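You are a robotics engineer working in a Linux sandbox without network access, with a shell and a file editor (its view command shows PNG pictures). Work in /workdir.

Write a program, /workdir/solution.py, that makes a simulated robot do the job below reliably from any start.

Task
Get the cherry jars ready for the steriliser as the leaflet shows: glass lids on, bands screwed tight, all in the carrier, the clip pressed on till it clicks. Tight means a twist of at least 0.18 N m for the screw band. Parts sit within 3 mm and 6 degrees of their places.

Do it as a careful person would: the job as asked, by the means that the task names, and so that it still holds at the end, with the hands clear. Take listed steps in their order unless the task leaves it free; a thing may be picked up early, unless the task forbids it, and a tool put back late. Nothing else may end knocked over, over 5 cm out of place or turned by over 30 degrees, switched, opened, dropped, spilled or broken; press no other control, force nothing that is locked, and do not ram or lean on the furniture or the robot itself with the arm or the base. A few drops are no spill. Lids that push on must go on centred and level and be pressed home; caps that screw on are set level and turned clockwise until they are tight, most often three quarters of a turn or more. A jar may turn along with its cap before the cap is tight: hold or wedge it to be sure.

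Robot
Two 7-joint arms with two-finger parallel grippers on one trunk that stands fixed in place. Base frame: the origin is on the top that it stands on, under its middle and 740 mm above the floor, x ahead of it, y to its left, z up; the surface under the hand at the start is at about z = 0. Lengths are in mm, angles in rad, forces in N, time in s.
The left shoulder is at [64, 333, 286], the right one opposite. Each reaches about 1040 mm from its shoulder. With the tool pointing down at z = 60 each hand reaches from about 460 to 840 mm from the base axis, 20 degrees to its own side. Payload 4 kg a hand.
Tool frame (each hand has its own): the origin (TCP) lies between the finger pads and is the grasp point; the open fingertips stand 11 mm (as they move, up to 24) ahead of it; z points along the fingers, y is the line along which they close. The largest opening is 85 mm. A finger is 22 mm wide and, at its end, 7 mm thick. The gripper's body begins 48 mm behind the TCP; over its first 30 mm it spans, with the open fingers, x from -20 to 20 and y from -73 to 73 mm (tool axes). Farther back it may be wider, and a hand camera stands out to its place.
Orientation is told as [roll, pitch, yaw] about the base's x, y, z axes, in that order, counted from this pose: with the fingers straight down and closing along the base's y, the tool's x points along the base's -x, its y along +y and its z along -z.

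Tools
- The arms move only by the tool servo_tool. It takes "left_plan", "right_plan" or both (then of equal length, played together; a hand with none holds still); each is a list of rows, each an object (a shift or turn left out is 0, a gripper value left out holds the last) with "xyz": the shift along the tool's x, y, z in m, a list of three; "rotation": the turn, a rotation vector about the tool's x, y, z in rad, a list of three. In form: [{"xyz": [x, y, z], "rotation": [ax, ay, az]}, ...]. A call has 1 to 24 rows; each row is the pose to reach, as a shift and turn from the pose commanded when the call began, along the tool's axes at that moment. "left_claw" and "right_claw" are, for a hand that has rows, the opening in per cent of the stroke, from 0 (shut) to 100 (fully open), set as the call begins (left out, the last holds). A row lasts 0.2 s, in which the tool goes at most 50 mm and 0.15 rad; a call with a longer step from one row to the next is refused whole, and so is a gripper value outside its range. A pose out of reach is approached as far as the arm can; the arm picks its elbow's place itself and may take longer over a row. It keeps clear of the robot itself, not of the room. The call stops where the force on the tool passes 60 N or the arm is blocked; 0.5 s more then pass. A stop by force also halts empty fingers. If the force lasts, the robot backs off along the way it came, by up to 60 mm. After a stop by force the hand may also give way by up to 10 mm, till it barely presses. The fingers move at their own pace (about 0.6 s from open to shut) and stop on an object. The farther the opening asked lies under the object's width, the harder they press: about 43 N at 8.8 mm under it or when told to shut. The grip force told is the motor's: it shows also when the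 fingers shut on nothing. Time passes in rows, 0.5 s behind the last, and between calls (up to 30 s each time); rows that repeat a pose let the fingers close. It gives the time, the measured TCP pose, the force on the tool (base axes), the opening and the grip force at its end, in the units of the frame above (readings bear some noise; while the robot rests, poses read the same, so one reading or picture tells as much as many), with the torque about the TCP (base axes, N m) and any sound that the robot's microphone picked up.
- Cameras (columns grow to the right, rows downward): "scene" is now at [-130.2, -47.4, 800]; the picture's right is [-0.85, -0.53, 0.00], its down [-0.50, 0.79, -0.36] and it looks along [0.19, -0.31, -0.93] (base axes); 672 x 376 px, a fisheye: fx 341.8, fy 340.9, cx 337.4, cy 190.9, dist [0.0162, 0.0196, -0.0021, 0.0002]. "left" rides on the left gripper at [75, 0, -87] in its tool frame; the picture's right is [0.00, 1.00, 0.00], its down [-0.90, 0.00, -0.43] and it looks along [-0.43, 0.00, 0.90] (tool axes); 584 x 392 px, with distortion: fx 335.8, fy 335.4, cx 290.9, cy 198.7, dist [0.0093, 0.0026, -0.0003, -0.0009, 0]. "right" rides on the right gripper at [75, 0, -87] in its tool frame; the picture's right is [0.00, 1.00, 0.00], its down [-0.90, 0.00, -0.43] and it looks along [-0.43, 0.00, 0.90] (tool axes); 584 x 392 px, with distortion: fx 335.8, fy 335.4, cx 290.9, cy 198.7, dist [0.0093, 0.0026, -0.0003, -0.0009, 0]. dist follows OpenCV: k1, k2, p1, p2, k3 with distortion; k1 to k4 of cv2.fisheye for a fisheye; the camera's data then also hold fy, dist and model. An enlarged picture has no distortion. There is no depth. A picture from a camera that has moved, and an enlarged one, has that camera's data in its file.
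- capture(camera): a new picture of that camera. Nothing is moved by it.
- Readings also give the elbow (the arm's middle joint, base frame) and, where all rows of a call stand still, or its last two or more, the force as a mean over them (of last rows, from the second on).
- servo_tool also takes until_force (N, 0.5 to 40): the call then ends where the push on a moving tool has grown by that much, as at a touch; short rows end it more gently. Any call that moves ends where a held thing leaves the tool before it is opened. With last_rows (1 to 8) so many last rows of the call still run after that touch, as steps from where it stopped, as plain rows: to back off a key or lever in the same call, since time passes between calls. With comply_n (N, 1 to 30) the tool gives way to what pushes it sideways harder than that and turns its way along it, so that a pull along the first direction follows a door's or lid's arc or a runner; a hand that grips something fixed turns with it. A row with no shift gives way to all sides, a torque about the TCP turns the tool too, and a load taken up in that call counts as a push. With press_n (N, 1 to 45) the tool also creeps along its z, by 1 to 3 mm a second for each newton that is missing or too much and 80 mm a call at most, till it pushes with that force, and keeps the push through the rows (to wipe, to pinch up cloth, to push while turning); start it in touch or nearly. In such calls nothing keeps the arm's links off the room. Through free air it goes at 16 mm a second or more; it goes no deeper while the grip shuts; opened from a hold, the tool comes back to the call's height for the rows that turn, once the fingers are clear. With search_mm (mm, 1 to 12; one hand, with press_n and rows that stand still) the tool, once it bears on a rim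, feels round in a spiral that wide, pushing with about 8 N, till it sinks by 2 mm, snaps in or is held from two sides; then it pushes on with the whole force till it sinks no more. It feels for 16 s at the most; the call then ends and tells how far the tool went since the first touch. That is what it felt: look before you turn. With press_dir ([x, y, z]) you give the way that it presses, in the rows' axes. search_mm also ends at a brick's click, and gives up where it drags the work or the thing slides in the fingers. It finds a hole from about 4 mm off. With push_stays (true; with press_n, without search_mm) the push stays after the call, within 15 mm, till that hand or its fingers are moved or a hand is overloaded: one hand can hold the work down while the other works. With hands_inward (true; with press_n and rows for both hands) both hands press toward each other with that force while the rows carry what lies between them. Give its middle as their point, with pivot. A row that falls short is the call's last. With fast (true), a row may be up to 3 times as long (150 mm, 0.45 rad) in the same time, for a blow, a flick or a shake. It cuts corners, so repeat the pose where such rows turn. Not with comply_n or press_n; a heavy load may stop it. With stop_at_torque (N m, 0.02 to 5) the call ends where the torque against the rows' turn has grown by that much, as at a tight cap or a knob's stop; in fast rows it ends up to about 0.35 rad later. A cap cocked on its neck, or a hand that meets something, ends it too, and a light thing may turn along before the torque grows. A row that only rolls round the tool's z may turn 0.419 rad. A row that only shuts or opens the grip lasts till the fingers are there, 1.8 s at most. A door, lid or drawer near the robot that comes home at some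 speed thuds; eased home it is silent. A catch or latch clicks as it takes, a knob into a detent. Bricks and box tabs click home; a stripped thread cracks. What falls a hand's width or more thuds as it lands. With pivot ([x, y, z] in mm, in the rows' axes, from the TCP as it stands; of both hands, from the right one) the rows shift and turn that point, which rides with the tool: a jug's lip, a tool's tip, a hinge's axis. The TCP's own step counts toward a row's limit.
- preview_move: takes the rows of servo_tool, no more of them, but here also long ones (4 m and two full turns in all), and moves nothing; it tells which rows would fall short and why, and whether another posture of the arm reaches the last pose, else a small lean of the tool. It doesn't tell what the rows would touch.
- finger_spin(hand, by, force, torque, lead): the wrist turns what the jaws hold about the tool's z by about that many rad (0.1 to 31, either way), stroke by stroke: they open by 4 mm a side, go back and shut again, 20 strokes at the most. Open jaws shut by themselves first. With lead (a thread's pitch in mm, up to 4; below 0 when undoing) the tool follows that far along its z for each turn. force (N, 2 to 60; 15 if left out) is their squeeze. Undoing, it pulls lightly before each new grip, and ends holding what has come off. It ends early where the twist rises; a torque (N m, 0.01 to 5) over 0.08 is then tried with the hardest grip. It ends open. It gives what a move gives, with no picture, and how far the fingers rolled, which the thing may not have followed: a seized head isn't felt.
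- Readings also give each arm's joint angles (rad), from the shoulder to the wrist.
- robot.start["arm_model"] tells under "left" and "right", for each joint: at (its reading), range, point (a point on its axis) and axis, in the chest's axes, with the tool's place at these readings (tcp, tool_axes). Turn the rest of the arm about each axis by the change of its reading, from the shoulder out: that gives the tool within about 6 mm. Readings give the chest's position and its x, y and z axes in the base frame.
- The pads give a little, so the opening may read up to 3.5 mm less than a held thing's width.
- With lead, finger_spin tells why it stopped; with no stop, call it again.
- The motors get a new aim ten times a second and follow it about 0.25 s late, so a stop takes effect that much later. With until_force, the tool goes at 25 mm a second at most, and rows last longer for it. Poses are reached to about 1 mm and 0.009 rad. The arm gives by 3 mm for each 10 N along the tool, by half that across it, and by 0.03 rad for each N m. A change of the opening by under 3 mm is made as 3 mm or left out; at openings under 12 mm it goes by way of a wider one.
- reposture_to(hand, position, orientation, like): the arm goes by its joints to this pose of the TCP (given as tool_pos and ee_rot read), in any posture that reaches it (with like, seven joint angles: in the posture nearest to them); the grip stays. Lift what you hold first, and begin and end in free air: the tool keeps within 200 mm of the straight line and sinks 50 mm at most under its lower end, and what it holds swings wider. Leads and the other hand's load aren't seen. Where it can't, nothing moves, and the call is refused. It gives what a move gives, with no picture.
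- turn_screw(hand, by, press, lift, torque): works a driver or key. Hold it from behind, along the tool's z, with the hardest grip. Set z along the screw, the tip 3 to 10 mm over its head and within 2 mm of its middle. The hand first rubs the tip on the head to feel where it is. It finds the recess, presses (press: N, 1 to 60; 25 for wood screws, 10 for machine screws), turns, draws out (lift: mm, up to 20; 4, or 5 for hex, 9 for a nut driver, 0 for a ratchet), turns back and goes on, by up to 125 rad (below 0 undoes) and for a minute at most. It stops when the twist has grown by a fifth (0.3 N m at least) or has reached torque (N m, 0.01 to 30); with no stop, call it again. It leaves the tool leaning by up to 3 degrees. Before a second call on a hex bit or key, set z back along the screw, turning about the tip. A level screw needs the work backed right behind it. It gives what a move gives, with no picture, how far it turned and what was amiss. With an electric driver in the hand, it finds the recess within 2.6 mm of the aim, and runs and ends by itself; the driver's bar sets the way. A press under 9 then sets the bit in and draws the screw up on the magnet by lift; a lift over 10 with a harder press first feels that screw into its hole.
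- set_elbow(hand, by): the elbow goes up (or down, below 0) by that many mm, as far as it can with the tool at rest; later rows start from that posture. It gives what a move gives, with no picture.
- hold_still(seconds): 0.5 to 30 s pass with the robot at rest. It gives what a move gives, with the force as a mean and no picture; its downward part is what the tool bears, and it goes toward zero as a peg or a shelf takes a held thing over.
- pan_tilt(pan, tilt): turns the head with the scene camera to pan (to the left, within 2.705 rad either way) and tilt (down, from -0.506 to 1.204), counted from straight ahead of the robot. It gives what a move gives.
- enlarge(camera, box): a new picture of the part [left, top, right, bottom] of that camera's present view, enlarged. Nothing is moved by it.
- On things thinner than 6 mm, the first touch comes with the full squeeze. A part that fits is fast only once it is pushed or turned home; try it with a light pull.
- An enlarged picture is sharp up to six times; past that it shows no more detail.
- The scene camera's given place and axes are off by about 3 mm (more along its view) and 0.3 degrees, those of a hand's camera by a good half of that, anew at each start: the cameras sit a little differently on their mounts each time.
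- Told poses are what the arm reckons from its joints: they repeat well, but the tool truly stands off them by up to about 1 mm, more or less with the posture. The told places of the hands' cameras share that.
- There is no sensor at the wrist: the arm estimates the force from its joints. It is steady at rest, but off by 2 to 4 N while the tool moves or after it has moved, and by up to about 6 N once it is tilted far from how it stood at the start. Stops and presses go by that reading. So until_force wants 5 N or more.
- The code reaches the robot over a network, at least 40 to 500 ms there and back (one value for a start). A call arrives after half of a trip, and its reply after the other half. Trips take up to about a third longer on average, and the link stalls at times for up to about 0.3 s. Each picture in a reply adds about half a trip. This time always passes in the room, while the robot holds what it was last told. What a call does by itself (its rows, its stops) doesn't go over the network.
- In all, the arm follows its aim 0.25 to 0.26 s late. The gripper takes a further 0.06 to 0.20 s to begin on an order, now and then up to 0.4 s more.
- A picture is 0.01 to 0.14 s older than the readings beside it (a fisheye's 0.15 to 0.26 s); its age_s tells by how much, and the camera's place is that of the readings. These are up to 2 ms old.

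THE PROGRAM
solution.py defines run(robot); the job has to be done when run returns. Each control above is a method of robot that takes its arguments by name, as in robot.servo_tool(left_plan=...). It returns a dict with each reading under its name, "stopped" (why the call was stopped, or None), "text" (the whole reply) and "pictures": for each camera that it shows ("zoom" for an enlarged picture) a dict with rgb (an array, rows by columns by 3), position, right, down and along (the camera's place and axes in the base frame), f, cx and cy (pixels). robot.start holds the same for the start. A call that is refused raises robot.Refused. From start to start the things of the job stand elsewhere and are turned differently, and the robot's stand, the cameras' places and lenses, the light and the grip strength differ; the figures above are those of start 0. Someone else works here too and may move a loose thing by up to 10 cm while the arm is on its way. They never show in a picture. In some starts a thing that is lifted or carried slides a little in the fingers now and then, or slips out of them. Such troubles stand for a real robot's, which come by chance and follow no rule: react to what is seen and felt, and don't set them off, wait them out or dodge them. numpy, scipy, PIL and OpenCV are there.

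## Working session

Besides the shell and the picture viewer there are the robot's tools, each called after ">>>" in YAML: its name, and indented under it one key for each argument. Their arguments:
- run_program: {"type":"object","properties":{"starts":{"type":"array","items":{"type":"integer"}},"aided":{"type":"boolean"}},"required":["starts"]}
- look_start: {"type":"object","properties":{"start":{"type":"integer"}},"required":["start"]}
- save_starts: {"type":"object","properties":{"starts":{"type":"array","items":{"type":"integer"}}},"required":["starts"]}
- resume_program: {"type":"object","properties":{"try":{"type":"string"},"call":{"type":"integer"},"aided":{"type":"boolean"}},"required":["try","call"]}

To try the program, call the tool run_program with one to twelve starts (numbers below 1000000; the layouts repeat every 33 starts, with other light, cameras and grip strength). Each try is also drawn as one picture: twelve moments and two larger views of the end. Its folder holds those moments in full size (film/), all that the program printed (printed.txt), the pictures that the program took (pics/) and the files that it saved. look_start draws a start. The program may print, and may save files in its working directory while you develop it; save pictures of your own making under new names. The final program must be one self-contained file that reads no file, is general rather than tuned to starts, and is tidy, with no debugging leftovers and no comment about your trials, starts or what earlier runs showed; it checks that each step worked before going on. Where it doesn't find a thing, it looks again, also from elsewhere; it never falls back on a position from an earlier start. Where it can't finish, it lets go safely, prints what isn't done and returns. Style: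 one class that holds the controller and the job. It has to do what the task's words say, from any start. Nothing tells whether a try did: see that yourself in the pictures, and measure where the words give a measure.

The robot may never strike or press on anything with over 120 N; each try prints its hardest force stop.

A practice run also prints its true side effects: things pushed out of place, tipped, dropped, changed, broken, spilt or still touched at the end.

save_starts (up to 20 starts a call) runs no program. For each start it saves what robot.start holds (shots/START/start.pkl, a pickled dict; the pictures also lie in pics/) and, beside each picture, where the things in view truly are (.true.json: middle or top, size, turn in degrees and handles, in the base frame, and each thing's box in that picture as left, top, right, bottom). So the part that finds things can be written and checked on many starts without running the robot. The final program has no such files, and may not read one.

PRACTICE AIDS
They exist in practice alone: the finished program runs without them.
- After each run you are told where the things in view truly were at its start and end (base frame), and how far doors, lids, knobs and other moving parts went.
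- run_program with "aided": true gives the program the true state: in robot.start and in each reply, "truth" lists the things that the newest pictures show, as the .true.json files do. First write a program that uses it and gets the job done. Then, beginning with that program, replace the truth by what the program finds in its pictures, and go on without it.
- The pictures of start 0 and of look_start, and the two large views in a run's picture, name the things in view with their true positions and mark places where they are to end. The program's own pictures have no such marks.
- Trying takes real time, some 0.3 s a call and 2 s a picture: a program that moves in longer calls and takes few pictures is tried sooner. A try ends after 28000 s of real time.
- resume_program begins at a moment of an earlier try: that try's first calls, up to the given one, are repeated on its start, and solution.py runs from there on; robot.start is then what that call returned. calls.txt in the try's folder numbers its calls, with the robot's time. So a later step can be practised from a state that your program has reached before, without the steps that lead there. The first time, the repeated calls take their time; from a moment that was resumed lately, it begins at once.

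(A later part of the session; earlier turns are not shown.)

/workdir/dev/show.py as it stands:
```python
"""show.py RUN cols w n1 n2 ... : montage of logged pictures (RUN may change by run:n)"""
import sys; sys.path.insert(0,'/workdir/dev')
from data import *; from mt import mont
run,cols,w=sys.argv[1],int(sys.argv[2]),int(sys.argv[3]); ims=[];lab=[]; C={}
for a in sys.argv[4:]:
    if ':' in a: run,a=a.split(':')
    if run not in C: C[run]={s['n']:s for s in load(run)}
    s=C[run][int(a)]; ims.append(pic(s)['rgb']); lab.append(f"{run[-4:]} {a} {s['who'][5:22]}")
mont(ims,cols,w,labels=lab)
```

>>> run_program:
  starts: [199,203,214,215,216,218,219,220,221,223,224,250]
  aided: true

```text
start 199: the program ran to its end; ended at 899 s after 452 calls; force stops 0; side effects: none; picture: runs/037_start199/film.png
truly, at the start (base frame, mm): jar carrier middle [213.0, 45.0, 57.0], turned -167.0 degrees; cherry jar middle [425.0, 114.0, 39.0], turned -151.0 degrees; glass lid middle [170.0, -206.0, 7.0], turned -41.0 degrees; cherry jar middle [245.0, 314.0, 39.0], turned 28.0 degrees; glass lid middle [15.0, -90.0, 7.0], turned -14.0 degrees; cherry jar middle [402.0, 236.0, 39.0], turned -135.0 degrees; glass lid middle [235.0, -366.0, 7.0], turned -7.0 degrees; screw band middle [404.0, -10.0, 11.0], turned -168.0 degrees; screw band middle [76.0, -182.0, 11.0], turned 51.0 degrees; screw band middle [433.0, -320.0, 11.0], turned 49.0 degrees; spring clip middle [326.0, -194.0, 14.0], turned -74.0 degrees; jar leaflet middle [600.0, -71.0, 133.0], turned -103.0 degrees
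truly, at the end (base frame, mm): jar carrier middle [213.0, 45.0, 57.0], turned -167.0 degrees; cherry jar middle [248.0, 79.0, 43.0], turned 132.0 degrees; glass lid middle [249.0, 79.0, 83.0], turned -103.0 degrees; cherry jar middle [224.0, 0.0, 43.0], turned -65.0 degrees; glass lid middle [168.0, 60.0, 83.0], turned -53.0 degrees; cherry jar middle [168.0, 60.0, 43.0], turned 158.0 degrees; glass lid middle [224.0, -1.0, 83.0], turned -84.0 degrees; screw band middle [224.0, 0.0, 81.0], turned -104.0 degrees; screw band middle [168.0, 60.0, 81.0], turned 178.0 degrees; screw band middle [248.0, 79.0, 81.0], turned -106.0 degrees; spring clip middle [213.0, 45.0, 107.0], turned -74.0 degrees; jar leaflet middle [600.0, -71.0, 133.0], turned -103.0 degrees

start 203: the program ran to its end; ended at 982 s after 434 calls; force stops 0; side effects: none; picture: runs/037_start203/film.png
truly, at the start (base frame, mm): jar carrier middle [227.0, -94.0, 57.0], turned 84.0 degrees; cherry jar middle [146.0, 49.0, 39.0], turned 10.0 degrees; glass lid middle [445.0, -111.0, 7.0], turned -132.0 degrees; cherry jar middle [200.0, 166.0, 39.0], turned -151.0 degrees; glass lid middle [246.0, -251.0, 7.0], turned -138.0 degrees; cherry jar middle [329.0, 149.0, 39.0], turned -144.0 degrees; screw band middle [85.0, -229.0, 11.0], turned 9.0 degrees; screw band middle [345.0, -272.0, 11.0], turned 117.0 degrees; screw band middle [337.0, -463.0, 11.0], turned 102.0 degrees; spring clip middle [460.0, -334.0, 14.0], turned -77.0 degrees; jar leaflet middle [639.0, -150.0, 133.0], turned -89.0 degrees
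truly, at the end (base frame, mm): jar carrier middle [227.0, -93.0, 57.0], turned 84.0 degrees; cherry jar middle [255.0, -53.0, 43.0], turned -99.0 degrees; glass lid middle [256.0, -53.0, 83.0], turned 117.0 degrees; cherry jar middle [180.0, -88.0, 43.0], turned 116.0 degrees; glass lid middle [246.0, -138.0, 83.0], turned 126.0 degrees; cherry jar middle [246.0, -138.0, 43.0], turned 105.0 degrees; glass lid middle [180.0, -89.0, 83.0], turned 170.0 degrees; screw band middle [246.0, -138.0, 81.0], turned 110.0 degrees; screw band middle [180.0, -88.0, 81.0], turned -169.0 degrees; screw band middle [255.0, -53.0, 81.0], turned -93.0 degrees; spring clip middle [227.0, -93.0, 107.0], turned -19.0 degrees; jar leaflet middle [639.0, -150.0, 133.0], turned -89.0 degrees; rusty cone middle [197.0, 836.0, 18.0], turned -89.0 degrees

start 214: the program ran to its end; ended at 860 s after 439 calls; force stops 0; side effects: none; picture: runs/037_start214/film.png
truly, at the start (base frame, mm): jar carrier middle [276.0, 61.0, 57.0], turned 98.0 degrees; cherry jar middle [443.0, 331.0, 39.0], turned -89.0 degrees; glass lid middle [172.0, -122.0, 7.0], turned 107.0 degrees; cherry jar middle [470.0, 167.0, 39.0], turned -63.0 degrees; glass lid middle [315.0, -317.0, 7.0], turned 79.0 degrees; cherry jar middle [270.0, 236.0, 39.0], turned -13.0 degrees; glass lid middle [529.0, -206.0, 7.0], turned 113.0 degrees; screw band middle [500.0, 70.0, 11.0], turned 111.0 degrees; screw band middle [316.0, -160.0, 11.0], turned 83.0 degrees; screw band middle [207.0, -294.0, 11.0], turned -73.0 degrees; spring clip middle [497.0, -89.0, 14.0], turned -80.0 degrees; jar leaflet middle [650.0, 119.0, 133.0], turned -82.0 degrees
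truly, at the end (base frame, mm): jar carrier middle [276.0, 61.0, 57.0], turned 98.0 degrees; cherry jar middle [229.0, 55.0, 43.0], turned 134.0 degrees; glass lid middle [229.0, 54.0, 83.0], turned 44.0 degrees; cherry jar middle [304.0, 23.0, 43.0], turned -145.0 degrees; glass lid middle [292.0, 105.0, 83.0], turned 52.0 degrees; cherry jar middle [292.0, 105.0, 43.0], turned -100.0 degrees; glass lid middle [304.0, 23.0, 83.0], turned 62.0 degrees; screw band middle [229.0, 55.0, 81.0], turned -144.0 degrees; screw band middle [304.0, 23.0, 81.0], turned -168.0 degrees; screw band middle [292.0, 105.0, 81.0], turned 38.0 degrees; spring clip middle [276.0, 61.0, 107.0], turned -51.0 degrees; jar leaflet middle [650.0, 119.0, 133.0], turned -82.0 degrees; knurled nut middle [155.0, 698.0, 6.0], turned -82.0 degrees; scrap dish middle [241.0, 579.0, 11.0], turned -82.0 degrees

start 215: the program ran to its end; ended at 1128 s after 515 calls; force stops 0; side effects: none; picture: runs/037_start215/film.png
truly, at the start (base frame, mm): jar carrier middle [192.0, -15.0, 57.0], turned 167.0 degrees; cherry jar middle [461.0, 247.0, 39.0], turned -42.0 degrees; glass lid middle [444.0, -314.0, 7.0], turned -136.0 degrees; cherry jar middle [379.0, 116.0, 39.0], turned -45.0 degrees; glass lid middle [307.0, -272.0, 7.0], turned -20.0 degrees; cherry jar middle [347.0, -6.0, 39.0], turned -96.0 degrees; glass lid middle [452.0, -189.0, 7.0], turned -56.0 degrees; screw band middle [107.0, -205.0, 11.0], turned -127.0 degrees; screw band middle [315.0, -160.0, 11.0], turned -141.0 degrees; screw band middle [250.0, -391.0, 11.0], turned -129.0 degrees; spring clip middle [445.0, -58.0, 14.0], turned -114.0 degrees; jar leaflet middle [643.0, -129.0,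 133.0], turned -102.0 degrees
truly, at the end (base frame, mm): jar carrier middle [192.0, -15.0, 57.0], turned 166.0 degrees; cherry jar middle [179.0, -62.0, 43.0], turned 171.0 degrees; glass lid middle [156.0, 20.0, 83.0], turned -120.0 degrees; cherry jar middle [156.0, 19.0, 43.0], turned -112.0 degrees; glass lid middle [179.0, -61.0, 83.0], turned -51.0 degrees; cherry jar middle [237.0, -2.0, 43.0], turned -165.0 degrees; glass lid middle [236.0, -2.0, 83.0], turned -99.0 degrees; screw band middle [179.0, -62.0, 81.0], turned -12.0 degrees; screw band middle [237.0, -2.0, 81.0], turned -30.0 degrees; screw band middle [156.0, 19.0, 81.0], turned -17.0 degrees; spring clip middle [192.0, -15.0, 107.0], turned -143.0 degrees

start 216: the program ran to its end; ended at 958 s after 420 calls; force stops 0; side effects: none; picture: runs/037_start216/film.png
truly, at the start (base frame, mm): jar carrier middle [349.0, -91.0, 57.0], turned -39.0 degrees; cherry jar middle [342.0, 131.0, 39.0], turned -128.0 degrees; glass lid middle [298.0, -471.0, 7.0], turned -60.0 degrees; cherry jar middle [232.0, 165.0, 39.0], turned 153.0 degrees; glass lid middle [405.0, -269.0, 7.0], turned -7.0 degrees; cherry jar middle [467.0, 187.0, 39.0], turned 96.0 degrees; glass lid middle [324.0, -314.0, 7.0], turned -68.0 degrees; screw band middle [224.0, -368.0, 11.0], turned -76.0 degrees; screw band middle [402.0, -438.0, 11.0], turned -25.0 degrees; screw band middle [494.0, -416.0, 11.0], turned -143.0 degrees; spring clip middle [503.0, -270.0, 14.0], turned -86.0 degrees; jar leaflet middle [658.0, -56.0, 133.0], turned -85.0 degrees
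truly, at the end (base frame, mm): jar carrier middle [350.0, -90.0, 57.0], turned -39.0 degrees; cherry jar middle [303.0, -82.0, 43.0], turned -153.0 degrees; glass lid middle [369.0, -135.0, 83.0], turned 9.0 degrees; cherry jar middle [381.0, -52.0, 43.0], turned 129.0 degrees; glass lid middle [381.0, -52.0, 83.0], turned 45.0 degrees; cherry jar middle [368.0, -135.0, 43.0], turned 73.0 degrees; glass lid middle [304.0, -82.0, 83.0], turned -33.0 degrees; screw band middle [368.0, -135.0, 81.0], turned 113.0 degrees; screw band middle [381.0, -52.0, 81.0], turned -158.0 degrees; screw band middle [303.0, -82.0, 81.0], turned 78.0 degrees; spring clip middle [350.0, -90.0, 107.0], turned -55.0 degrees; jar leaflet middle [658.0, -56.0, 133.0], turned -85.0 degrees; hopper middle [320.0, 859.0, 29.0], turned -86.0 degrees; domed lid middle [342.0, 570.0, 18.0], turned -86.0 degrees

start 218: the program ran to its end; ended at 862 s after 438 calls; force stops 0; side effects: none; picture: runs/037_start218/film.png
truly, at the start (base frame, mm): jar carrier middle [246.0, -37.0, 57.0], turned -60.0 degrees; cherry jar middle [401.0, 146.0, 39.0], turned 15.0 degrees; glass lid middle [272.0, -363.0, 7.0], turned -140.0 degrees; cherry jar middle [316.0, 159.0, 39.0], turned -53.0 degrees; glass lid middle [156.0, -295.0, 7.0], turned -157.0 degrees; cherry jar middle [218.0, 138.0, 39.0], turned 40.0 degrees; glass lid middle [296.0, -229.0, 7.0], turned -98.0 degrees; screw band middle [427.0, -83.0, 11.0], turned 170.0 degrees; screw band middle [542.0, -369.0, 11.0], turned 34.0 degrees; screw band middle [426.0, -375.0, 11.0], turned -139.0 degrees; spring clip middle [435.0, -263.0, 14.0], turned -4.0 degrees; jar leaflet middle [588.0, 32.0, 133.0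], turned -87.0 degrees
truly, at the end (base frame, mm): jar carrier middle [246.0, -36.0, 57.0], turned -60.0 degrees; cherry jar middle [246.0, -83.0, 43.0], turned -65.0 degrees; glass lid middle [204.0, -12.0, 83.0], turned 147.0 degrees; cherry jar middle [205.0, -13.0, 43.0], turned -140.0 degrees; glass lid middle [287.0, -11.0, 83.0], turned 132.0 degrees; cherry jar middle [286.0, -11.0, 43.0], turned -62.0 degrees; glass lid middle [245.0, -83.0, 83.0], turned -178.0 degrees; screw band middle [286.0, -11.0, 81.0], turned -110.0 degrees; screw band middle [246.0, -83.0, 81.0], turned -178.0 degrees; screw band middle [205.0, -13.0, 81.0], turned 16.0 degrees; spring clip middle [246.0, -36.0, 107.0], turned 41.0 degrees; jar leaflet middle [588.0, 32.0, 133.0], turned -87.0 degrees; knurled nut middle [210.0, 585.0, 6.0], turned -87.0 degrees; domed lid middle [349.0, 601.0, 18.0], turned -87.0 degrees

start 219: the program ran to its end; ended at 889 s after 499 calls; force stops 0; side effects: none; picture: runs/037_start219/film.png
truly, at the start (base frame, mm): jar carrier middle [366.0, 85.0, 57.0], turned 175.0 degrees; cherry jar middle [185.0, 44.0, 39.0], turned -7.0 degrees; glass lid middle [290.0, -112.0, 7.0], turned -149.0 degrees; cherry jar middle [191.0, 302.0, 39.0], turned -6.0 degrees; glass lid middle [260.0, -390.0, 7.0], turned -72.0 degrees; cherry jar middle [405.0, 307.0, 39.0], turned 162.0 degrees; glass lid middle [313.0, -222.0, 7.0], turned -27.0 degrees; screw band middle [545.0, -309.0, 11.0], turned 137.0 degrees; screw band middle [226.0, -301.0, 11.0], turned 37.0 degrees; screw band middle [388.0, -305.0, 11.0], turned 103.0 degrees; spring clip middle [454.0, -183.0, 14.0], turned -172.0 degrees; jar leaflet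 middle [665.0, 45.0, 133.0], turned -86.0 degrees
truly, at the end (base frame, mm): jar carrier middle [366.0, 86.0, 57.0], turned 175.0 degrees; cherry jar middle [327.0, 114.0, 43.0], turned -88.0 degrees; glass lid middle [362.0, 38.0, 83.0], turned 123.0 degrees; cherry jar middle [361.0, 38.0, 43.0], turned -129.0 degrees; glass lid middle [327.0, 113.0, 83.0], turned -4.0 degrees; cherry jar middle [408.0, 107.0, 43.0], turned 37.0 degrees; glass lid middle [408.0, 106.0, 83.0], turned -78.0 degrees; screw band middle [408.0, 107.0, 81.0], turned -92.0 degrees; screw band middle [327.0, 114.0, 81.0], turned 161.0 degrees; screw band middle [361.0, 38.0, 81.0], turned -118.0 degrees; spring clip middle [366.0, 86.0, 107.0], turned -158.0 degrees; jar leaflet middle [665.0, 45.0, 133.0], turned -86.0 degrees

start 220: the program ran to its end; ended at 864 s after 453 calls; force stops 0; side effects: none; picture: runs/037_start220/film.png
truly, at the start (base frame, mm): jar carrier middle [325.0, 140.0, 57.0], turned -87.0 degrees; cherry jar middle [100.0, 181.0, 39.0], turned 82.0 degrees; glass lid middle [283.0, -4.0, 7.0], turned -101.0 degrees; cherry jar middle [364.0, 297.0, 39.0], turned -41.0 degrees; glass lid middle [306.0, -141.0, 7.0], turned 139.0 degrees; cherry jar middle [390.0, 434.0, 39.0], turned -77.0 degrees; glass lid middle [141.0, -201.0, 7.0], turned 16.0 degrees; screw band middle [89.0, 27.0, 11.0], turned -164.0 degrees; screw band middle [464.0, 140.0, 11.0], turned 99.0 degrees; screw band middle [444.0, -264.0, 11.0], turned -142.0 degrees; spring clip middle [434.0, -76.0, 14.0], turned 27.0 degrees; jar leaflet middle [615.0, 153.0, 133.0], turned -83.0 degrees
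truly, at the end (base frame, mm): jar carrier middle [326.0, 140.0, 57.0], turned -87.0 degrees; cherry jar middle [305.0, 96.0, 43.0], turned -25.0 degrees; glass lid middle [305.0, 97.0, 83.0], turned -164.0 degrees; cherry jar middle [300.0, 179.0, 43.0], turned -152.0 degrees; glass lid middle [375.0, 143.0, 83.0], turned -8.0 degrees; cherry jar middle [375.0, 143.0, 43.0], turned 66.0 degrees; glass lid middle [300.0, 179.0, 83.0], turned -18.0 degrees; screw band middle [305.0, 96.0, 81.0], turned -27.0 degrees; screw band middle [375.0, 143.0, 81.0], turned 78.0 degrees; screw band middle [300.0, 179.0, 81.0], turned -12.0 degrees; spring clip middle [326.0, 140.0, 107.0], turned 42.0 degrees; jar leaflet middle [615.0, 153.0, 133.0], turned -83.0 degrees

start 221: the program ran to its end; ended at 886 s after 461 calls; force stops 0; side effects: none; picture: runs/037_start221/film.png
truly, at the start (base frame, mm): jar carrier middle [374.0, -25.0, 57.0], turned -70.0 degrees; cherry jar middle [220.0, 166.0, 39.0], turned 2.0 degrees; glass lid middle [192.0, 29.0, 7.0], turned -72.0 degrees; cherry jar middle [320.0, 328.0, 39.0], turned -34.0 degrees; glass lid middle [251.0, -382.0, 7.0], turned -34.0 degrees; cherry jar middle [328.0, 173.0, 39.0], turned 143.0 degrees; glass lid middle [341.0, -258.0, 7.0], turned 7.0 degrees; screw band middle [149.0, -182.0, 11.0], turned 53.0 degrees; screw band middle [221.0, -283.0, 11.0], turned -171.0 degrees; screw band middle [432.0, -254.0, 11.0], turned -155.0 degrees; spring clip middle [567.0, -267.0, 14.0], turned -102.0 degrees; jar leaflet middle [603.0, 34.0, 133.0], turned -88.0 degrees
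truly, at the end (base frame, mm): jar carrier middle [374.0, -25.0, 57.0], turned -70.0 degrees; cherry jar middle [419.0, -9.0, 43.0], turned -113.0 degrees; glass lid middle [337.0, 5.0, 83.0], turned 148.0 degrees; cherry jar middle [366.0, -72.0, 43.0], turned -160.0 degrees; glass lid middle [418.0, -9.0, 83.0], turned -46.0 degrees; cherry jar middle [338.0, 5.0, 43.0], turned 18.0 degrees; glass lid middle [366.0, -72.0, 83.0], turned -32.0 degrees; screw band middle [338.0, 5.0, 81.0], turned 127.0 degrees; screw band middle [419.0, -9.0, 81.0], turned -55.0 degrees; screw band middle [366.0, -72.0, 81.0], turned -36.0 degrees; spring clip middle [374.0, -25.0, 107.0], turned -71.0 degrees; jar leaflet middle [603.0, 34.0, 133.0], turned -88.0 degrees; domed lid middle [392.0, 643.0, 18.0], turned -90.0 degrees

start 223: the program ran to its end; ended at 1472 s after 567 calls; force stops 0; side effects: none; picture: runs/037_start223/film.png
truly, at the start (base frame, mm): jar carrier middle [300.0, 2.0, 57.0], turned -88.0 degrees; cherry jar middle [123.0, 175.0, 39.0], turned 105.0 degrees; glass lid middle [197.0, -198.0, 7.0], turned -82.0 degrees; cherry jar middle [240.0, 357.0, 39.0], turned -31.0 degrees; glass lid middle [334.0, -174.0, 7.0], turned 53.0 degrees; cherry jar middle [305.0, 266.0, 39.0], turned -74.0 degrees; glass lid middle [127.0, -244.0, 7.0], turned 97.0 degrees; screw band middle [513.0, -309.0, 11.0], turned -173.0 degrees; screw band middle [411.0, 179.0, 11.0], turned 68.0 degrees; screw band middle [422.0, -341.0, 11.0], turned -21.0 degrees; spring clip middle [465.0, -178.0, 14.0], turned -3.0 degrees; jar leaflet middle [605.0, 58.0, 133.0], turned -79.0 degrees
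truly, at the end (base frame, mm): jar carrier middle [299.0, 2.0, 57.0], turned -88.0 degrees; cherry jar middle [347.0, 3.0, 43.0], turned 64.0 degrees; glass lid middle [346.0, 3.0, 83.0], turned -80.0 degrees; cherry jar middle [428.0, -341.0, 39.0], turned -120.0 degrees; glass lid middle [428.0, -341.0, 79.0], turned 26.0 degrees; cherry jar middle [274.0, 42.0, 43.0], turned -85.0 degrees; glass lid middle [274.0, 41.0, 83.0], turned 144.0 degrees; screw band middle [274.0, 42.0, 88.0], turned -131.0 degrees; screw band middle [347.0, 3.0, 88.0], turned 45.0 degrees; screw band middle [427.0, -342.0, 84.0], turned -13.0 degrees; spring clip middle [465.0, -178.0, 14.0], turned -3.0 degrees; jar leaflet middle [605.0, 58.0, 133.0], turned -79.0 degrees
Not finished: a band could not be found, reached or seated. Left to do: 1 band(s) to put in place, 1 clip(s) to put in place, 3 band(s) to tighten, the clip to press on.

start 224: the program ran to its end; ended at 1244 s after 641 calls; force stops 0; side effects: none; picture: runs/037_start224/film.png
truly, at the start (base frame, mm): jar carrier middle [272.0, 100.0, 57.0], turned -67.0 degrees; cherry jar middle [386.0, 428.0, 39.0], turned -57.0 degrees; glass lid middle [448.0, 13.0, 7.0], turned 57.0 degrees; cherry jar middle [272.0, 325.0, 39.0], turned 21.0 degrees; glass lid middle [241.0, -76.0, 7.0], turned 112.0 degrees; cherry jar middle [430.0, 270.0, 39.0], turned 127.0 degrees; glass lid middle [281.0, -157.0, 7.0], turned -13.0 degrees; screw band middle [361.0, -71.0, 11.0], turned -168.0 degrees; screw band middle [338.0, -235.0, 11.0], turned 18.0 degrees; screw band middle [72.0, -213.0, 11.0], turned 96.0 degrees; spring clip middle [587.0, -182.0, 14.0], turned 120.0 degrees; jar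 leaflet middle [606.0, 126.0, 133.0], turned -83.0 degrees
truly, at the end (base frame, mm): jar carrier middle [272.0, 101.0, 57.0], turned -67.0 degrees; cherry jar middle [234.0, 130.0, 43.0], turned 159.0 degrees; glass lid middle [234.0, 130.0, 83.0], turned -161.0 degrees; cherry jar middle [315.0, 119.0, 43.0], turned -75.0 degrees; glass lid middle [264.0, 54.0, 83.0], turned 29.0 degrees; cherry jar middle [265.0, 53.0, 43.0], turned -32.0 degrees; glass lid middle [315.0, 119.0, 83.0], turned -64.0 degrees; screw band middle [265.0, 53.0, 81.0], turned -97.0 degrees; screw band middle [315.0, 119.0, 81.0], turned 118.0 degrees; screw band middle [234.0, 130.0, 81.0], turned -21.0 degrees; spring clip middle [272.0, 101.0, 107.0], turned 165.0 degrees; jar leaflet middle [613.0, 126.0, 133.0], turned -85.0 degrees; scrap dish middle [207.0, 584.0, 11.0], turned -82.0 degrees; knurled nut middle [121.0, 703.0, 6.0], turned -82.0 degrees; crank middle [116.0, 587.0, 17.0], turned -82.0 degrees

start 250: the program ran to its end; ended at 2206 s after 1030 calls; force stops 0; side effects: none; picture: runs/037_start250/film.png
truly, at the start (base frame, mm): jar carrier middle [148.0, 176.0, 57.0], turned 125.0 degrees; cherry jar middle [130.0, -20.0, 39.0], turned 120.0 degrees; glass lid middle [165.0, -155.0, 7.0], turned 40.0 degrees; cherry jar middle [-118.0, 294.0, 39.0], turned -154.0 degrees; glass lid middle [86.0, -164.0, 7.0], turned 128.0 degrees; cherry jar middle [-89.0, 391.0, 39.0], turned 133.0 degrees; glass lid middle [149.0, -275.0, 7.0], turned 152.0 degrees; screw band middle [307.0, -141.0, 11.0], turned 3.0 degrees; screw band middle [264.0, 21.0, 11.0], turned -118.0 degrees; screw band middle [286.0, -259.0, 11.0], turned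 -73.0 degrees; spring clip middle [409.0, -74.0, 14.0], turned -79.0 degrees; jar leaflet middle [356.0, 243.0, 133.0], turned -58.0 degrees
truly, at the end (base frame, mm): jar carrier middle [148.0, 177.0, 57.0], turned 125.0 degrees; cherry jar middle [191.0, 158.0, 43.0], turned 32.0 degrees; glass lid middle [192.0, 159.0, 83.0], turned -35.0 degrees; cherry jar middle [143.0, 225.0, 43.0], turned 69.0 degrees; glass lid middle [110.0, 150.0, 83.0], turned 108.0 degrees; cherry jar middle [110.0, 150.0, 43.0], turned -165.0 degrees; glass lid middle [143.0, 225.0, 83.0], turned -17.0 degrees; screw band middle [110.0, 150.0, 81.0], turned 140.0 degrees; screw band middle [191.0, 158.0, 81.0], turned -10.0 degrees; screw band middle [143.0, 225.0, 81.0], turned -73.0 degrees; spring clip middle [148.0, 177.0, 107.0], turned -34.0 degrees; jar leaflet middle [356.0, 243.0, 133.0], turned -58.0 degrees
```

```bash
cd /workdir; grep -n -H -E "EVENT|REFUSED|left the tool|thud" runs/037_*/log.txt | grep -v "survey run" | sed 's/log.txt://' | cut -c15-150 | head -70
```

```text
199/81:EVENT fail sight jar 
199/82:EVENT survey start_over
215/126:81 182s put<fetch L 14 {} [299.5, -260.2, 158.1] [-0.005, -0.003, 1.307] F [0.1, -0.6, -0.8] Tz -0.05 -0.01 w 0.0 q3 -0.026 ['st
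215/129:EVENT fail put lid 
215/130:EVENT survey start_over
215/230:EVENT fail rests lid 
215/237:EVENT fail put lid 
215/238:EVENT survey start_over
219/149:95 181s put<fetch L 17 {} [316.5, -208.3, 156.8] [-0.004, 0.0, 2.11] F [-0.7, 0.4, -1.3] Tz -0.09 -0.02 w 0.0 q3 -0.033 ['heard:
219/152:EVENT fail put lid 
219/153:EVENT survey start_over
219/210:EVENT fail take lid 
219/211:EVENT survey start_over
221/86:EVENT fail take jar 
221/87:EVENT survey start_over
223/231:EVENT fail rests band 
223/238:EVENT fail put band 
223/239:EVENT survey start_over
223/349:EVENT survey fetch
223/430:EVENT fail sight band 
223/431:EVENT survey start_over
223/512:EVENT fail sight band 
223/513:EVENT survey start_over
223/588:EVENT survey fetch
223/662:EVENT survey fetch
224/60:41 83s put<fetch L 14 {} [421.4, 248.8, 178.8] [-0.001, 0.002, 2.28] F [1.6, 1.0, -1.3] Tz -0.03 -0.06 w 7.0 q3 -0.058 ['stopped 
224/61:EVENT moved jar leaflet [606.0, 126.0, 133.0] [613.0, 126.0, 133.0]
224/64:EVENT fail put jar 
224/65:EVENT survey start_over
224/83:EVENT fallen lying jar [468. 261.   0.] 3.13 true ([12.4, -0.9, 2.0], 59, 116.0)
224/126:EVENT survey turn_over
224/147:EVENT fallen lying jar [364. 254.   0.] -1.4 true ([0.1, 1.6, -14.0], 91, -170.0)
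224/161:EVENT survey turn_over
224/240:168 347s put<fetch L 11 {} [446.0, 15.2, 154.0] [0.005, 0.0, -2.618] F [1.4, 0.8, -1.4] Tz -0.12 -0.03 w 0.0 q3 0.014 ['stopped 
224/243:EVENT fail put lid 
224/244:EVENT survey start_over
224/265:EVENT fallen upturned lid [416.  57.   0.] 0.0 true ([0.3, 1.3, 0.0], 180, 12.0)
224/305:EVENT survey turn_over
224/409:280 557s put<fetch L 20 {} [131.1, -135.0, 165.1] [0.006, -0.17, -2.711] F [-0.2, 0.5, -0.4] Tz -0.11 -0.02 w 0.0 q3 -0.087 ['he
224/412:EVENT fail put band 
224/413:EVENT survey start_over
224/434:EVENT fallen upturned band [  74. -227.    0.] 0.0 true ([-0.7, -0.8, 0.5], 180, -104.0)
224/458:EVENT survey turn_over
250/87:EVENT survey fetch
250/197:158 423s put<fetch L 24 {} [-91.7, 392.0, 200.8] [-0.004, -0.293, -0.259] F [1.9, -0.5, 0.7] Tz -0.04 0.0 w 0.0 q3 0.188 ['stopp
250/200:EVENT fail put jar 
250/201:EVENT survey start_over
250/222:EVENT fallen lying jar [-187.  324.    0.] 2.9 true ([2.4, 0.9, -14.0], 91, -106.0)
250/232:187 swing<travel<send<approach<fetch reposture_to REFUSED it found no way there; nothing moved
250/233:188 swing<travel<send<approach<fetch reposture_to REFUSED it found no way there; nothing moved
250/234:189 swing<travel<send<approach<fetch reposture_to REFUSED it found no way there; nothing moved
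250/235:190 swing<travel<send<approach<fetch reposture_to REFUSED it found no way there; nothing moved
250/236:191 swing<travel<send<approach<fetch reposture_to REFUSED it found no way there; nothing moved
250/237:192 swing<travel<send<approach<fetch reposture_to REFUSED it found no way there; nothing moved
250/239:194 swing<travel<send<approach<fetch reposture_to REFUSED it found no way there; nothing moved
250/240:195 swing<travel<send<approach<fetch reposture_to REFUSED it found no way there; nothing moved
250/241:196 swing<travel<send<approach<fetch reposture_to REFUSED it found no way there; nothing moved
250/242:197 swing<travel<send<approach<fetch reposture_to REFUSED it found no way there; nothing moved
250/243:198 swing<travel<send<approach<fetch reposture_to REFUSED it found no way there; nothing moved
250/244:199 swing<travel<send<approach<fetch reposture_to REFUSED it found no way there; nothing moved
250/245:200 swing<travel<send<approach<fetch reposture_to REFUSED it found no way there; nothing moved
250/246:201 swing<travel<send<approach<fetch reposture_to REFUSED it found no way there; nothing moved
250/247:202 swing<travel<send<approach<fetch reposture_to REFUSED it found no way there; nothing moved
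250/248:203 swing<travel<send<approach<fetch reposture_to REFUSED it found no way there; nothing moved
250/249:204 swing<travel<send<approach<fetch reposture_to REFUSED it found no way there; nothing moved
250/250:205 swing<travel<send<approach<fetch reposture_to REFUSED it found no way there; nothing moved
250/251:206 swing<travel<send<approach<fetch reposture_to REFUSED it found no way there; nothing moved
250/252:207 swing<travel<send<approach<fetch reposture_to REFUSED it found no way there; nothing moved
250/253:208 swing<travel<send<approach<fetch reposture_to REFUSED it found no way there; nothing moved
250/254:209 swing<travel<send<approach<fetch reposture_to REFUSED it found no way there; nothing moved
```

```bash
cd /workdir && sed -n 216,240p runs/037_start223/log.txt | cut -c1-220; sed -n 218,232p runs/037_start215/log.txt | cut -c1-220;  grep -n -H -E "EVENT|REFUSED|left the tool|thud" runs/037_start250/log.txt | grep -v "survey run" | sed 's/log.txt://' | cut -c15-150 | tail -n +28 | awk '{k=$0; sub(/^[^ ]* /,"",k); if(k!=p) print; p=k}'
```

```text
RESULT sight band 
134 268s take<fetch R 1 {'right_claw': 87.1} [422.1, -341.0, 106.5] [-0.004, -0.002, -3.14] F [-1.5, -0.1, 1.1] Tz -0.11 0.03 w 74.5 q3 -0.019 
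135 272s feel<take R 14 {'until_force': 8} [422.5, -341.0, 26.5] [-0.004, -0.002, -3.14] F [-1.9, -0.4, -0.4] Tz -0.11 0.03 w 74.5 q3 -0.012 
136 274s grip<take<fetch R 1 {'right_claw': 0.0} [422.7, -341.0, 26.9] [-0.004, -0.002, -3.14] F [-2.0, -0.3, -0.3] Tz -0.11 0.03 w 54.3 q3 -0.012 
RESULT take band 
137 278s put<fetch R 16 {} [266.0, -58.3, 194.5] [-0.001, -0.002, -2.068] F [-1.7, -0.2, -0.3] Tz -0.07 0.03 w 53.2 q3 -0.442 
138 look<aim<put<fetch PIC right
HELD band (0.0, 'true', ([-0.5, -0.4, -1.8], 0, 47.0))
SPOT find_top lid ok con 0.61 col 1.00 moved [1.2, -0.9] true ([0.2, 1.0, 0.0], 0, 85.0)
139 reachable<aim<put<fetch preview_move {} ['every row is in reach']
140 280s aim<put<fetch R 1 {} [276.3, -41.4, 193.3] [-0.001, -0.003, -2.07] F [-1.8, 0.2, -0.2] Tz -0.14 0.03 w 53.2 q3 -0.435 
141 284s feel<seat<put R 18 {'until_force': 8} [276.2, -41.6, 107.2] [-0.001, -0.003, -2.07] F [-1.9, -0.9, -1.4] Tz -0.2 0.03 w 53.2 q3 -0.37 ['stopped in row 16 (right hand): the force on the tool changed by as much as
RESULT seat 
142 look<rests<put<fetch PIC right
HELD band (0.3, 'true', ([-0.5, -0.5, -2.3], 0, 47.0))
EVENT fail rests band 
143 286s rise<put<fetch R 2 {} [275.8, -42.2, 195.9] [-0.001, -0.002, -2.07] F [-1.6, -0.8, -2.9] Tz -0.16 0.03 w 53.2 q3 -0.438 
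144 287s grip<bring_back<put<fetch R 1 {'right_claw': 0.0} [275.8, -41.8, 195.7] [-0.001, -0.002, -2.07] F [-1.8, -0.9, -2.9] Tz -0.18 0.02 w 53.2 q3 -0.438 
145 288s bring_back<put<fetch R 1 {} [265.9, -58.4, 195.6] [-0.002, 0.0, -2.063] F [-0.9, 0.4, -1.9] Tz -0.04 0.03 w 53.2 q3 -0.445 
146 291s bring_back<put<fetch R 15 {} [427.9, -341.7, 71.4] [0.0, 0.014, -3.138] F [-1.6, -0.2, 25.5] Tz 0.03 0.02 w 52.9 q3 -0.016 
147 292s feel<bring_back<put R 10 {'until_force': 8} [427.9, -341.9, 70.6] [0.0, 0.015, -3.14] F [-0.8, 0.4, -1.4] Tz -0.01 0.06 w 52.4 q3 -0.014 ['stopped in row 2 (right hand): the force on the tool changed by as much 
148 294s grip<bring_back<put<fetch R 1 {'right_claw': 77.6} [428.0, -341.7, 71.1] [0.0, 0.015, -3.138] F [-0.7, 0.6, 0.9] Tz 0.0 0.05 w 66.4 q3 -0.014 
EVENT fail put band 
EVENT survey start_over
149 295s grip<survey<survey<start_over<fetch L 1 {'left_claw': 100.0} [234.5, 689.9, 429.1] [0.0, 0.001, -2.026] F [1.9, 0.9, 0.1] Tz 0.05 0.0 w 85.1 q3 0.033 
141 317s grip<take<fetch R 1 {'right_claw': 0.0} [442.8, -313.8, 27.8] [-0.002, 0.002, 0.525] F [-0.5, 1.0, -0.9] Tz 0.08 0.06 w 45.6 q3 0.003 
RESULT take lid 
142 323s put<fetch R 24 {} [144.2, 37.5, 193.3] [0.002, -0.003, 2.328] F [1.3, 0.7, 0.2] Tz -0.04 0.03 w 45.2 q3 -0.581 
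143 look<aim<put<fetch PIC right
HELD lid (0.0, 'true', ([-0.0, -1.3, 4.6], 0, -35.0))
SPOT find_top mouth ok con 0.75 col 1.00 moved [-0.2, -3.9] true ([-0.7, -0.1, 0.0], 0, -28.0)
144 reachable<aim<put<fetch preview_move {} ['every row is in reach']
145 325s aim<put<fetch R 1 {} [159.2, 16.6, 193.6] [0.002, -0.003, 2.327] F [0.5, 0.0, -0.2] Tz 0.03 0.05 w 45.2 q3 -0.606 
146 330s feel<seat<put R 17 {'until_force': 8} [158.8, 17.3, 105.2] [-0.004, -0.002, 2.327] F [0.5, -1.0, 0.8] Tz 0.03 0.04 w 45.2 q3 -0.506 ['stopped in row 17 (right hand): the force on the tool changed by as much as w
RESULT seat 
147 look<rests<put<fetch PIC right
HELD lid (0.0, 'true', ([-0.3, -0.0, 3.4], 0, -35.0))
EVENT fail rests lid 
148 332s rise<put<fetch R 2 {} [158.9, 17.6, 193.7] [-0.002, -0.002, 2.327] F [-0.8, 0.0, -1.4] Tz -0.17 0.04 w 45.2 q3 -0.59 
149 333s grip<bring_back<put<fetch R 1 {'right_claw': 0.0} [158.7, 17.3, 194.2] [-0.002, -0.002, 2.327] F [-0.6, 0.1, -1.5] Tz -0.15 0.04 w 45.2 q3 -0.59 
250/255:210 swing<travel<send<approach<fetch reposture_to REFUSED it found no way there; nothing moved
250/272:EVENT survey fetch
250/353:EVENT fallen lying jar [-187.  324.    0.] 2.9 true ([1.9, 0.6, -14.0], 91, -106.0)
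250/363:307 swing<travel<send<approach<fetch reposture_to REFUSED it found no way there; nothing moved
250/394:EVENT survey fetch
250/474:EVENT fallen lying jar [-174.  321.    0.] -0.27 true ([-11.4, 4.3, -14.0], 91, -106.0)
250/492:EVENT survey turn_over
250/513:EVENT fallen lying jar [149. -47.   0.] -2.61 true ([-0.0, 0.8, -14.0], 91, -60.0)
250/530:EVENT survey turn_over
250/737:EVENT fail rests band 
250/744:EVENT fail put band 
250/745:EVENT survey start_over
250/839:666 swing<travel<tighten<screw reposture_to REFUSED it found no way there; nothing moved
250/979:798 1747s tighten<screw R 20 {} [144.8, 225.2, 203.7] [0.002, 0.0, 2.114] F [2.1, -1.0, -2.3] Tz -0.08 -0.46 w 0.0 q3 0.037 ['st
250/987:EVENT fail tighten [('jar', [191.0, 158.0, 43.0], 32.0, 0), ('jar', [143.0, 224.0, 43.0], 60.0, 0), ('jar', [110.0, 150.0, 43.0]
250/988:EVENT survey screw
```

```bash
cd /workdir && sed -n 726,746p runs/037_start250/log.txt | cut -c1-200; sed -n 968,987p runs/037_start250/log.txt | cut -c1-260; python dev/show.py 037_start223 3 560 138 142 037_start215:147 037_start250:$(sed -n 726,737p runs/037_start250/log.txt | grep "look<aim" | cut -d' ' -f1) $(sed -n 726,737p runs/037_start250/log.txt | grep "look<rests" | cut -d' ' -f1) 037_start215:143
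```

```text
RESULT take band 
576 1358s put<fetch R 22 {} [145.5, 227.5, 194.2] [0.0, -0.173, 1.661] F [1.2, 0.2, -1.8] Tz 0.03 -0.17 w 53.6 q3 0.183 
577 look<aim<put<fetch PIC right
HELD band (0.2, 'true', ([-0.5, 0.9, -0.7], 0, -158.0))
SPOT find_top lid ok con 0.47 col 1.00 moved [1.0, -6.4] true ([-1.3, 3.3, 0.0], 0, 66.0)
578 reachable<aim<put<fetch preview_move {} ['every row is in reach']
579 1359s aim<put<fetch R 1 {} [146.0, 217.5, 194.1] [0.0, -0.173, 1.661] F [0.7, 1.1, -2.4] Tz 0.03 -0.18 w 53.6 q3 0.183 
580 1364s feel<seat<put R 18 {'until_force': 8} [145.6, 217.6, 107.4] [0.004, -0.174, 1.661] F [0.1, 1.7, -5.3] Tz -0.12 -0.16 w 53.6 q3 0.155 ['stopped in row 17 (right hand): the force on the tool c
RESULT seat 
581 look<rests<put<fetch PIC right
HELD band (-0.8, 'true', ([-0.8, 1.0, -1.1], 2, -158.0))
EVENT fail rests band 
582 1365s rise<put<fetch R 2 {} [146.2, 217.4, 195.9] [0.0, -0.173, 1.662] F [1.5, -0.6, -2.8] Tz -0.15 -0.17 w 53.6 q3 0.197 
583 1366s grip<bring_back<put<fetch R 1 {'right_claw': 0.0} [146.2, 217.7, 195.4] [0.0, -0.173, 1.662] F [1.5, -0.6, -2.8] Tz -0.15 -0.16 w 53.6 q3 0.197 
584 1367s bring_back<put<fetch R 1 {} [145.4, 226.5, 194.8] [-0.004, -0.164, 1.662] F [2.4, -1.0, -3.0] Tz 0.11 -0.17 w 53.6 q3 0.202 
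585 1372s bring_back<put<fetch R 21 {} [288.7, -260.5, 62.3] [0.003, -0.169, 3.142] F [2.0, 0.9, -1.4] Tz -0.17 -0.18 w 53.6 q3 -0.005 
586 1374s feel<bring_back<put R 11 {'until_force': 8} [289.8, -260.3, 27.3] [0.003, -0.169, 3.142] F [2.1, 0.7, -1.7] Tz 0.06 -0.17 w 53.1 q3 -0.014 ['stopped in row 8 (right hand): the force on the t
587 1375s grip<bring_back<put<fetch R 1 {'right_claw': 77.6} [289.8, -260.3, 27.3] [0.003, -0.169, 3.142] F [2.0, 0.6, -1.7] Tz 0.08 -0.18 w 66.5 q3 -0.014 
EVENT fail put band 
EVENT survey start_over
588 1376s grip<survey<survey<start_over<fetch L 1 {'left_claw': 100.0} [234.5, 690.3, 430.4] [0.002, 0.004, -2.021] F [1.6, -0.6, 1.5] Tz -0.16 0.06 w 85.1 q3 0.038 
RESULT run_down 
789 1734s swing<travel<send<tighten R 0 {} [145.2, 222.3, 199.7] [0.0, 0.0, 2.108] F [1.5, 0.6, -1.6] Tz -0.09 -0.09 w 64.4 q3 0.021 
790 1738s swing<travel<tighten<screw L 0 {} [412.7, 151.9, 415.4] [0.893, -0.857, -2.292] F [3.2, -2.1, -1.9] Tz -0.44 -0.08 w 70.4 q3 -0.119 
791 1740s swing<travel<tighten<screw L 0 {} [319.4, 108.6, 320.2] [-0.002, -1.148, -1.564] F [2.1, -1.3, -0.6] Tz -0.46 -0.07 w 70.4 q3 -0.026 
792 reachable<tighten<screw preview_move {} ['every row is in reach']
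793 look<tighten<screw PIC right
SPOT find_top band ok con 0.67 col 1.00 moved [-0.1, 3.0] true ([-1.0, 0.8, -0.5], 0, -69.0)
794 1741s grip<tighten<screw L 1 {'left_claw': 82.4} [319.6, 108.7, 320.1] [-0.005, -1.15, -1.567] F [2.1, -1.1, -1.5] Tz -0.46 -0.09 w 70.4 q3 -0.028 
795 1742s tighten<screw R 2 {'right_claw': 75.3} [145.4, 225.5, 133.0] [0.0, 0.0, 2.108] F [1.4, 1.3, -1.5] Tz -0.19 -0.45 w 64.4 q3 0.024 
796 1744s feel<tighten<screw R 6 {'until_force': 8} [144.8, 225.4, 97.6] [0.002, 0.002, 2.108] F [1.6, -0.1, -1.0] Tz -0.1 -0.45 w 64.4 q3 0.026 
797 1746s grip<tighten<screw R 1 {'right_claw': 0.0} [144.7, 225.3, 97.6] [0.0, 0.002, 2.108] F [1.5, 0.0, -1.0] Tz -0.09 -0.48 w 54.1 q3 0.028 
798 1747s tighten<screw R 20 {} [144.8, 225.2, 203.7] [0.002, 0.0, 2.114] F [2.1, -1.0, -2.3] Tz -0.08 -0.46 w 0.0 q3 0.037 ['stopped in row 4 (right hand): the held thing left the tool']
799 1748s grip<tighten<screw R 1 {'right_claw': 75.3} [144.8, 225.3, 203.7] [0.002, 0.0, 2.114] F [2.1, -0.9, -2.3] Tz -0.09 -0.46 w 63.9 q3 0.037 
800 1749s tighten<screw R 1 {} [145.6, 222.0, 200.8] [0.002, 0.0, 2.114] F [1.8, 0.0, -2.1] Tz -0.12 -0.47 w 63.9 q3 0.037 
801 1750s swing<travel<park<tighten L 0 {} [312.1, 121.1, 402.7] [0.436, -1.218, -2.12] F [0.1, -1.1, -2.0] Tz -0.25 -0.14 w 70.4 q3 -0.019 
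802 1753s swing<travel<park<tighten L 0 {} [367.0, 384.0, 367.8] [0.428, -0.522, -2.18] F [2.7, -2.3, 0.1] Tz -0.33 -0.14 w 70.4 q3 0.024 
803 1755s swing<travel<park<tighten L 0 {} [234.4, 690.4, 430.1] [-0.002, 0.0, -2.019] F [1.2, -2.1, -0.1] Tz -0.03 -0.16 w 70.4 q3 0.03 
804 look<tighten<screw PIC right
SPOT tighten band ok con 0.67 col 1.00 moved [-0.5, -2.3] true ([-1.5, 1.1, -0.5], 0, -73.0)
EVENT fail tighten [('jar', [191.0, 158.0, 43.0], 32.0, 0), ('jar', [143.0, 224.0, 43.0], 60.0, 0), ('jar', [110.0, 150.0, 43.0], -100.0, 0), ('band', [110.0, 150.0, 88.0], 38.0, 0), ('band', [191.0, 158.0, 81.0], -10.0, 0), ('band', [143.0, 224.0, 81.0], -73.
```

View /workdir/dev/t.jpg

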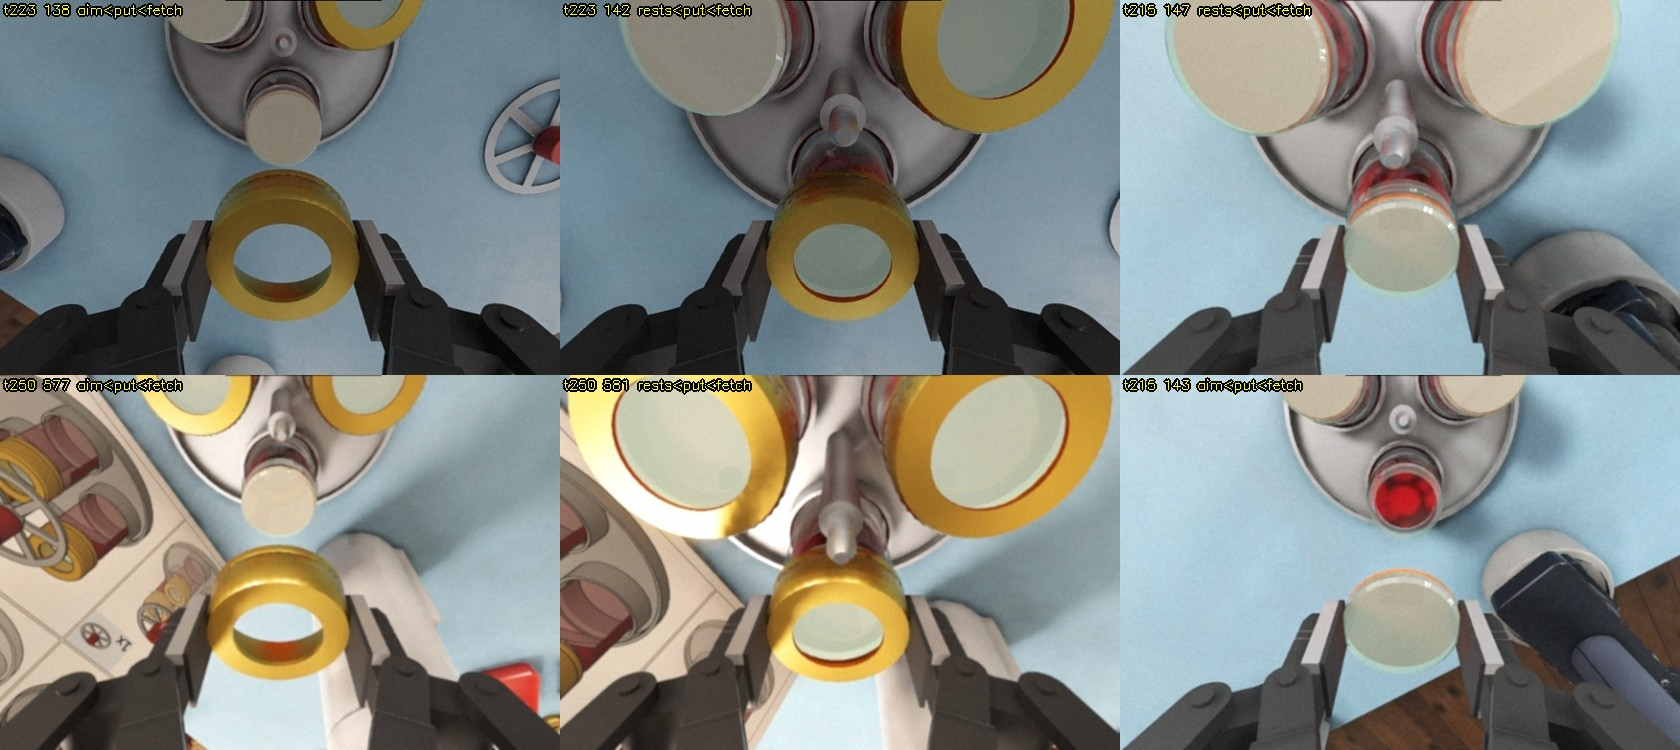

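```bash
cd /workdir && sed -n 183,188p runs/035_start168/calls.txt | cut -c1-160; cat > solution.py <<'E'
import pickle
def run(robot):
    out=[]
    def shot(tag):
        r=robot.capture(camera='right'); out.append(r)
        print(tag,r['right_tool_pos'],r['right_width'],[(t['name'][-4:],t['centre'],t['tilt']) for t in r['truth'] if abs(t['centre'][0]-400)<30 and abs(t['centre'][1]-34)<30])
    shot('touch')
    robot.servo_tool(right_plan=[{}],right_claw=77.6); shot('open')
    robot.hold_still(seconds=1); shot('wait')
    pickle.dump(out,open('o.pkl','wb'))
E
```

```text
183 340.3 s preview_move
184 341.1 s servo_tool
185 345.6 s servo_tool
186 346.5 s servo_tool
187 347.6 s servo_tool
188 347.7 s capture
```

>>> resume_program:
  try: "035_start168"
  call: 185
  aided: true

```text
start 168: the program crashed; ended at 346 s after 1 calls; force stops 0; side effects: cherry band is still touched; picture: runs/038_start168/film.png
truly, at the start (base frame, mm): jar carrier middle [352.0, 43.0, 57.0], turned -102.0 degrees; cherry jar middle [223.0, 223.0, 39.0], turned 12.0 degrees; glass lid middle [218.0, -115.0, 7.0], turned 26.0 degrees; cherry jar middle [241.0, 363.0, 39.0], turned -112.0 degrees; glass lid middle [370.0, -296.0, 7.0], turned 26.0 degrees; cherry jar middle [421.0, 238.0, 39.0], turned 104.0 degrees; glass lid middle [259.0, -303.0, 7.0], turned 57.0 degrees; screw band middle [330.0, 234.0, 11.0], turned 40.0 degrees; screw band middle [78.0, -164.0, 11.0], turned 106.0 degrees; screw band middle [497.0, -299.0, 11.0], turned -99.0 degrees; spring clip middle [457.0, -150.0, 14.0], turned -108.0 degrees; jar leaflet middle [624.0, 98.0, 133.0], turned -81.0 degrees
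truly, at the end (base frame, mm): jar carrier middle [352.0, 43.0, 57.0], turned -102.0 degrees; cherry jar middle [399.0, 34.0, 43.0], turned -14.0 degrees; glass lid middle [321.0, 8.0, 83.0], turned 41.0 degrees; cherry jar middle [319.0, 8.0, 43.0], turned -156.0 degrees; glass lid middle [400.0, 34.0, 83.0], turned 71.0 degrees; cherry jar middle [338.0, 88.0, 43.0], turned 94.0 degrees; glass lid middle [337.0, 88.0, 83.0], turned 90.0 degrees; screw band middle [338.0, 88.0, 88.0], turned 11.0 degrees; screw band middle [319.0, 8.0, 88.0], turned 139.0 degrees; screw band middle [401.0, 34.0, 92.0], turned -57.0 degrees; spring clip middle [457.0, -150.0, 14.0], turned -108.0 degrees; jar leaflet middle [624.0, 98.0, 133.0], turned -81.0 degrees; knurled nut middle [100.0, 639.0, 6.0], turned -79.0 degrees
Traceback (most recent call last):
  File "solution.py", line 7, in run
    shot('touch')
    ~~~~^^^^^^^^^
  File "solution.py", line 6, in shot
    print(tag,r['right_tool_pos'],r['right_width'],[(t['name'][-4:],t['centre'],t['tilt']) for t in r['truth'] if abs(t['centre'][0]-400)<30 and abs(t['centre'][1]-34)<30])
              ~^^^^^^^^^^^^^^^^^^
KeyError: 'right_tool_pos'
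```

```bash
cd /workdir && cat > solution.py <<'E'
def run(robot):
    def shot(tag):
        r=robot.capture(camera='right')
        print(tag,[(t['name'][-4:],t['centre'],t['tilt']) for t in r['truth'] if abs(t['centre'][0]-400)<30 and abs(t['centre'][1]-34)<30])
    shot('touch')
    robot.servo_tool(right_plan=[{}],right_claw=77.6); shot('open')
    robot.hold_still(seconds=1); shot('wait')
    robot.servo_tool(right_plan=[{'xyz':[0,0,-0.045]},{'xyz':[0,0,-0.09]}]); shot('up')
E
```

```text
(no output)
```

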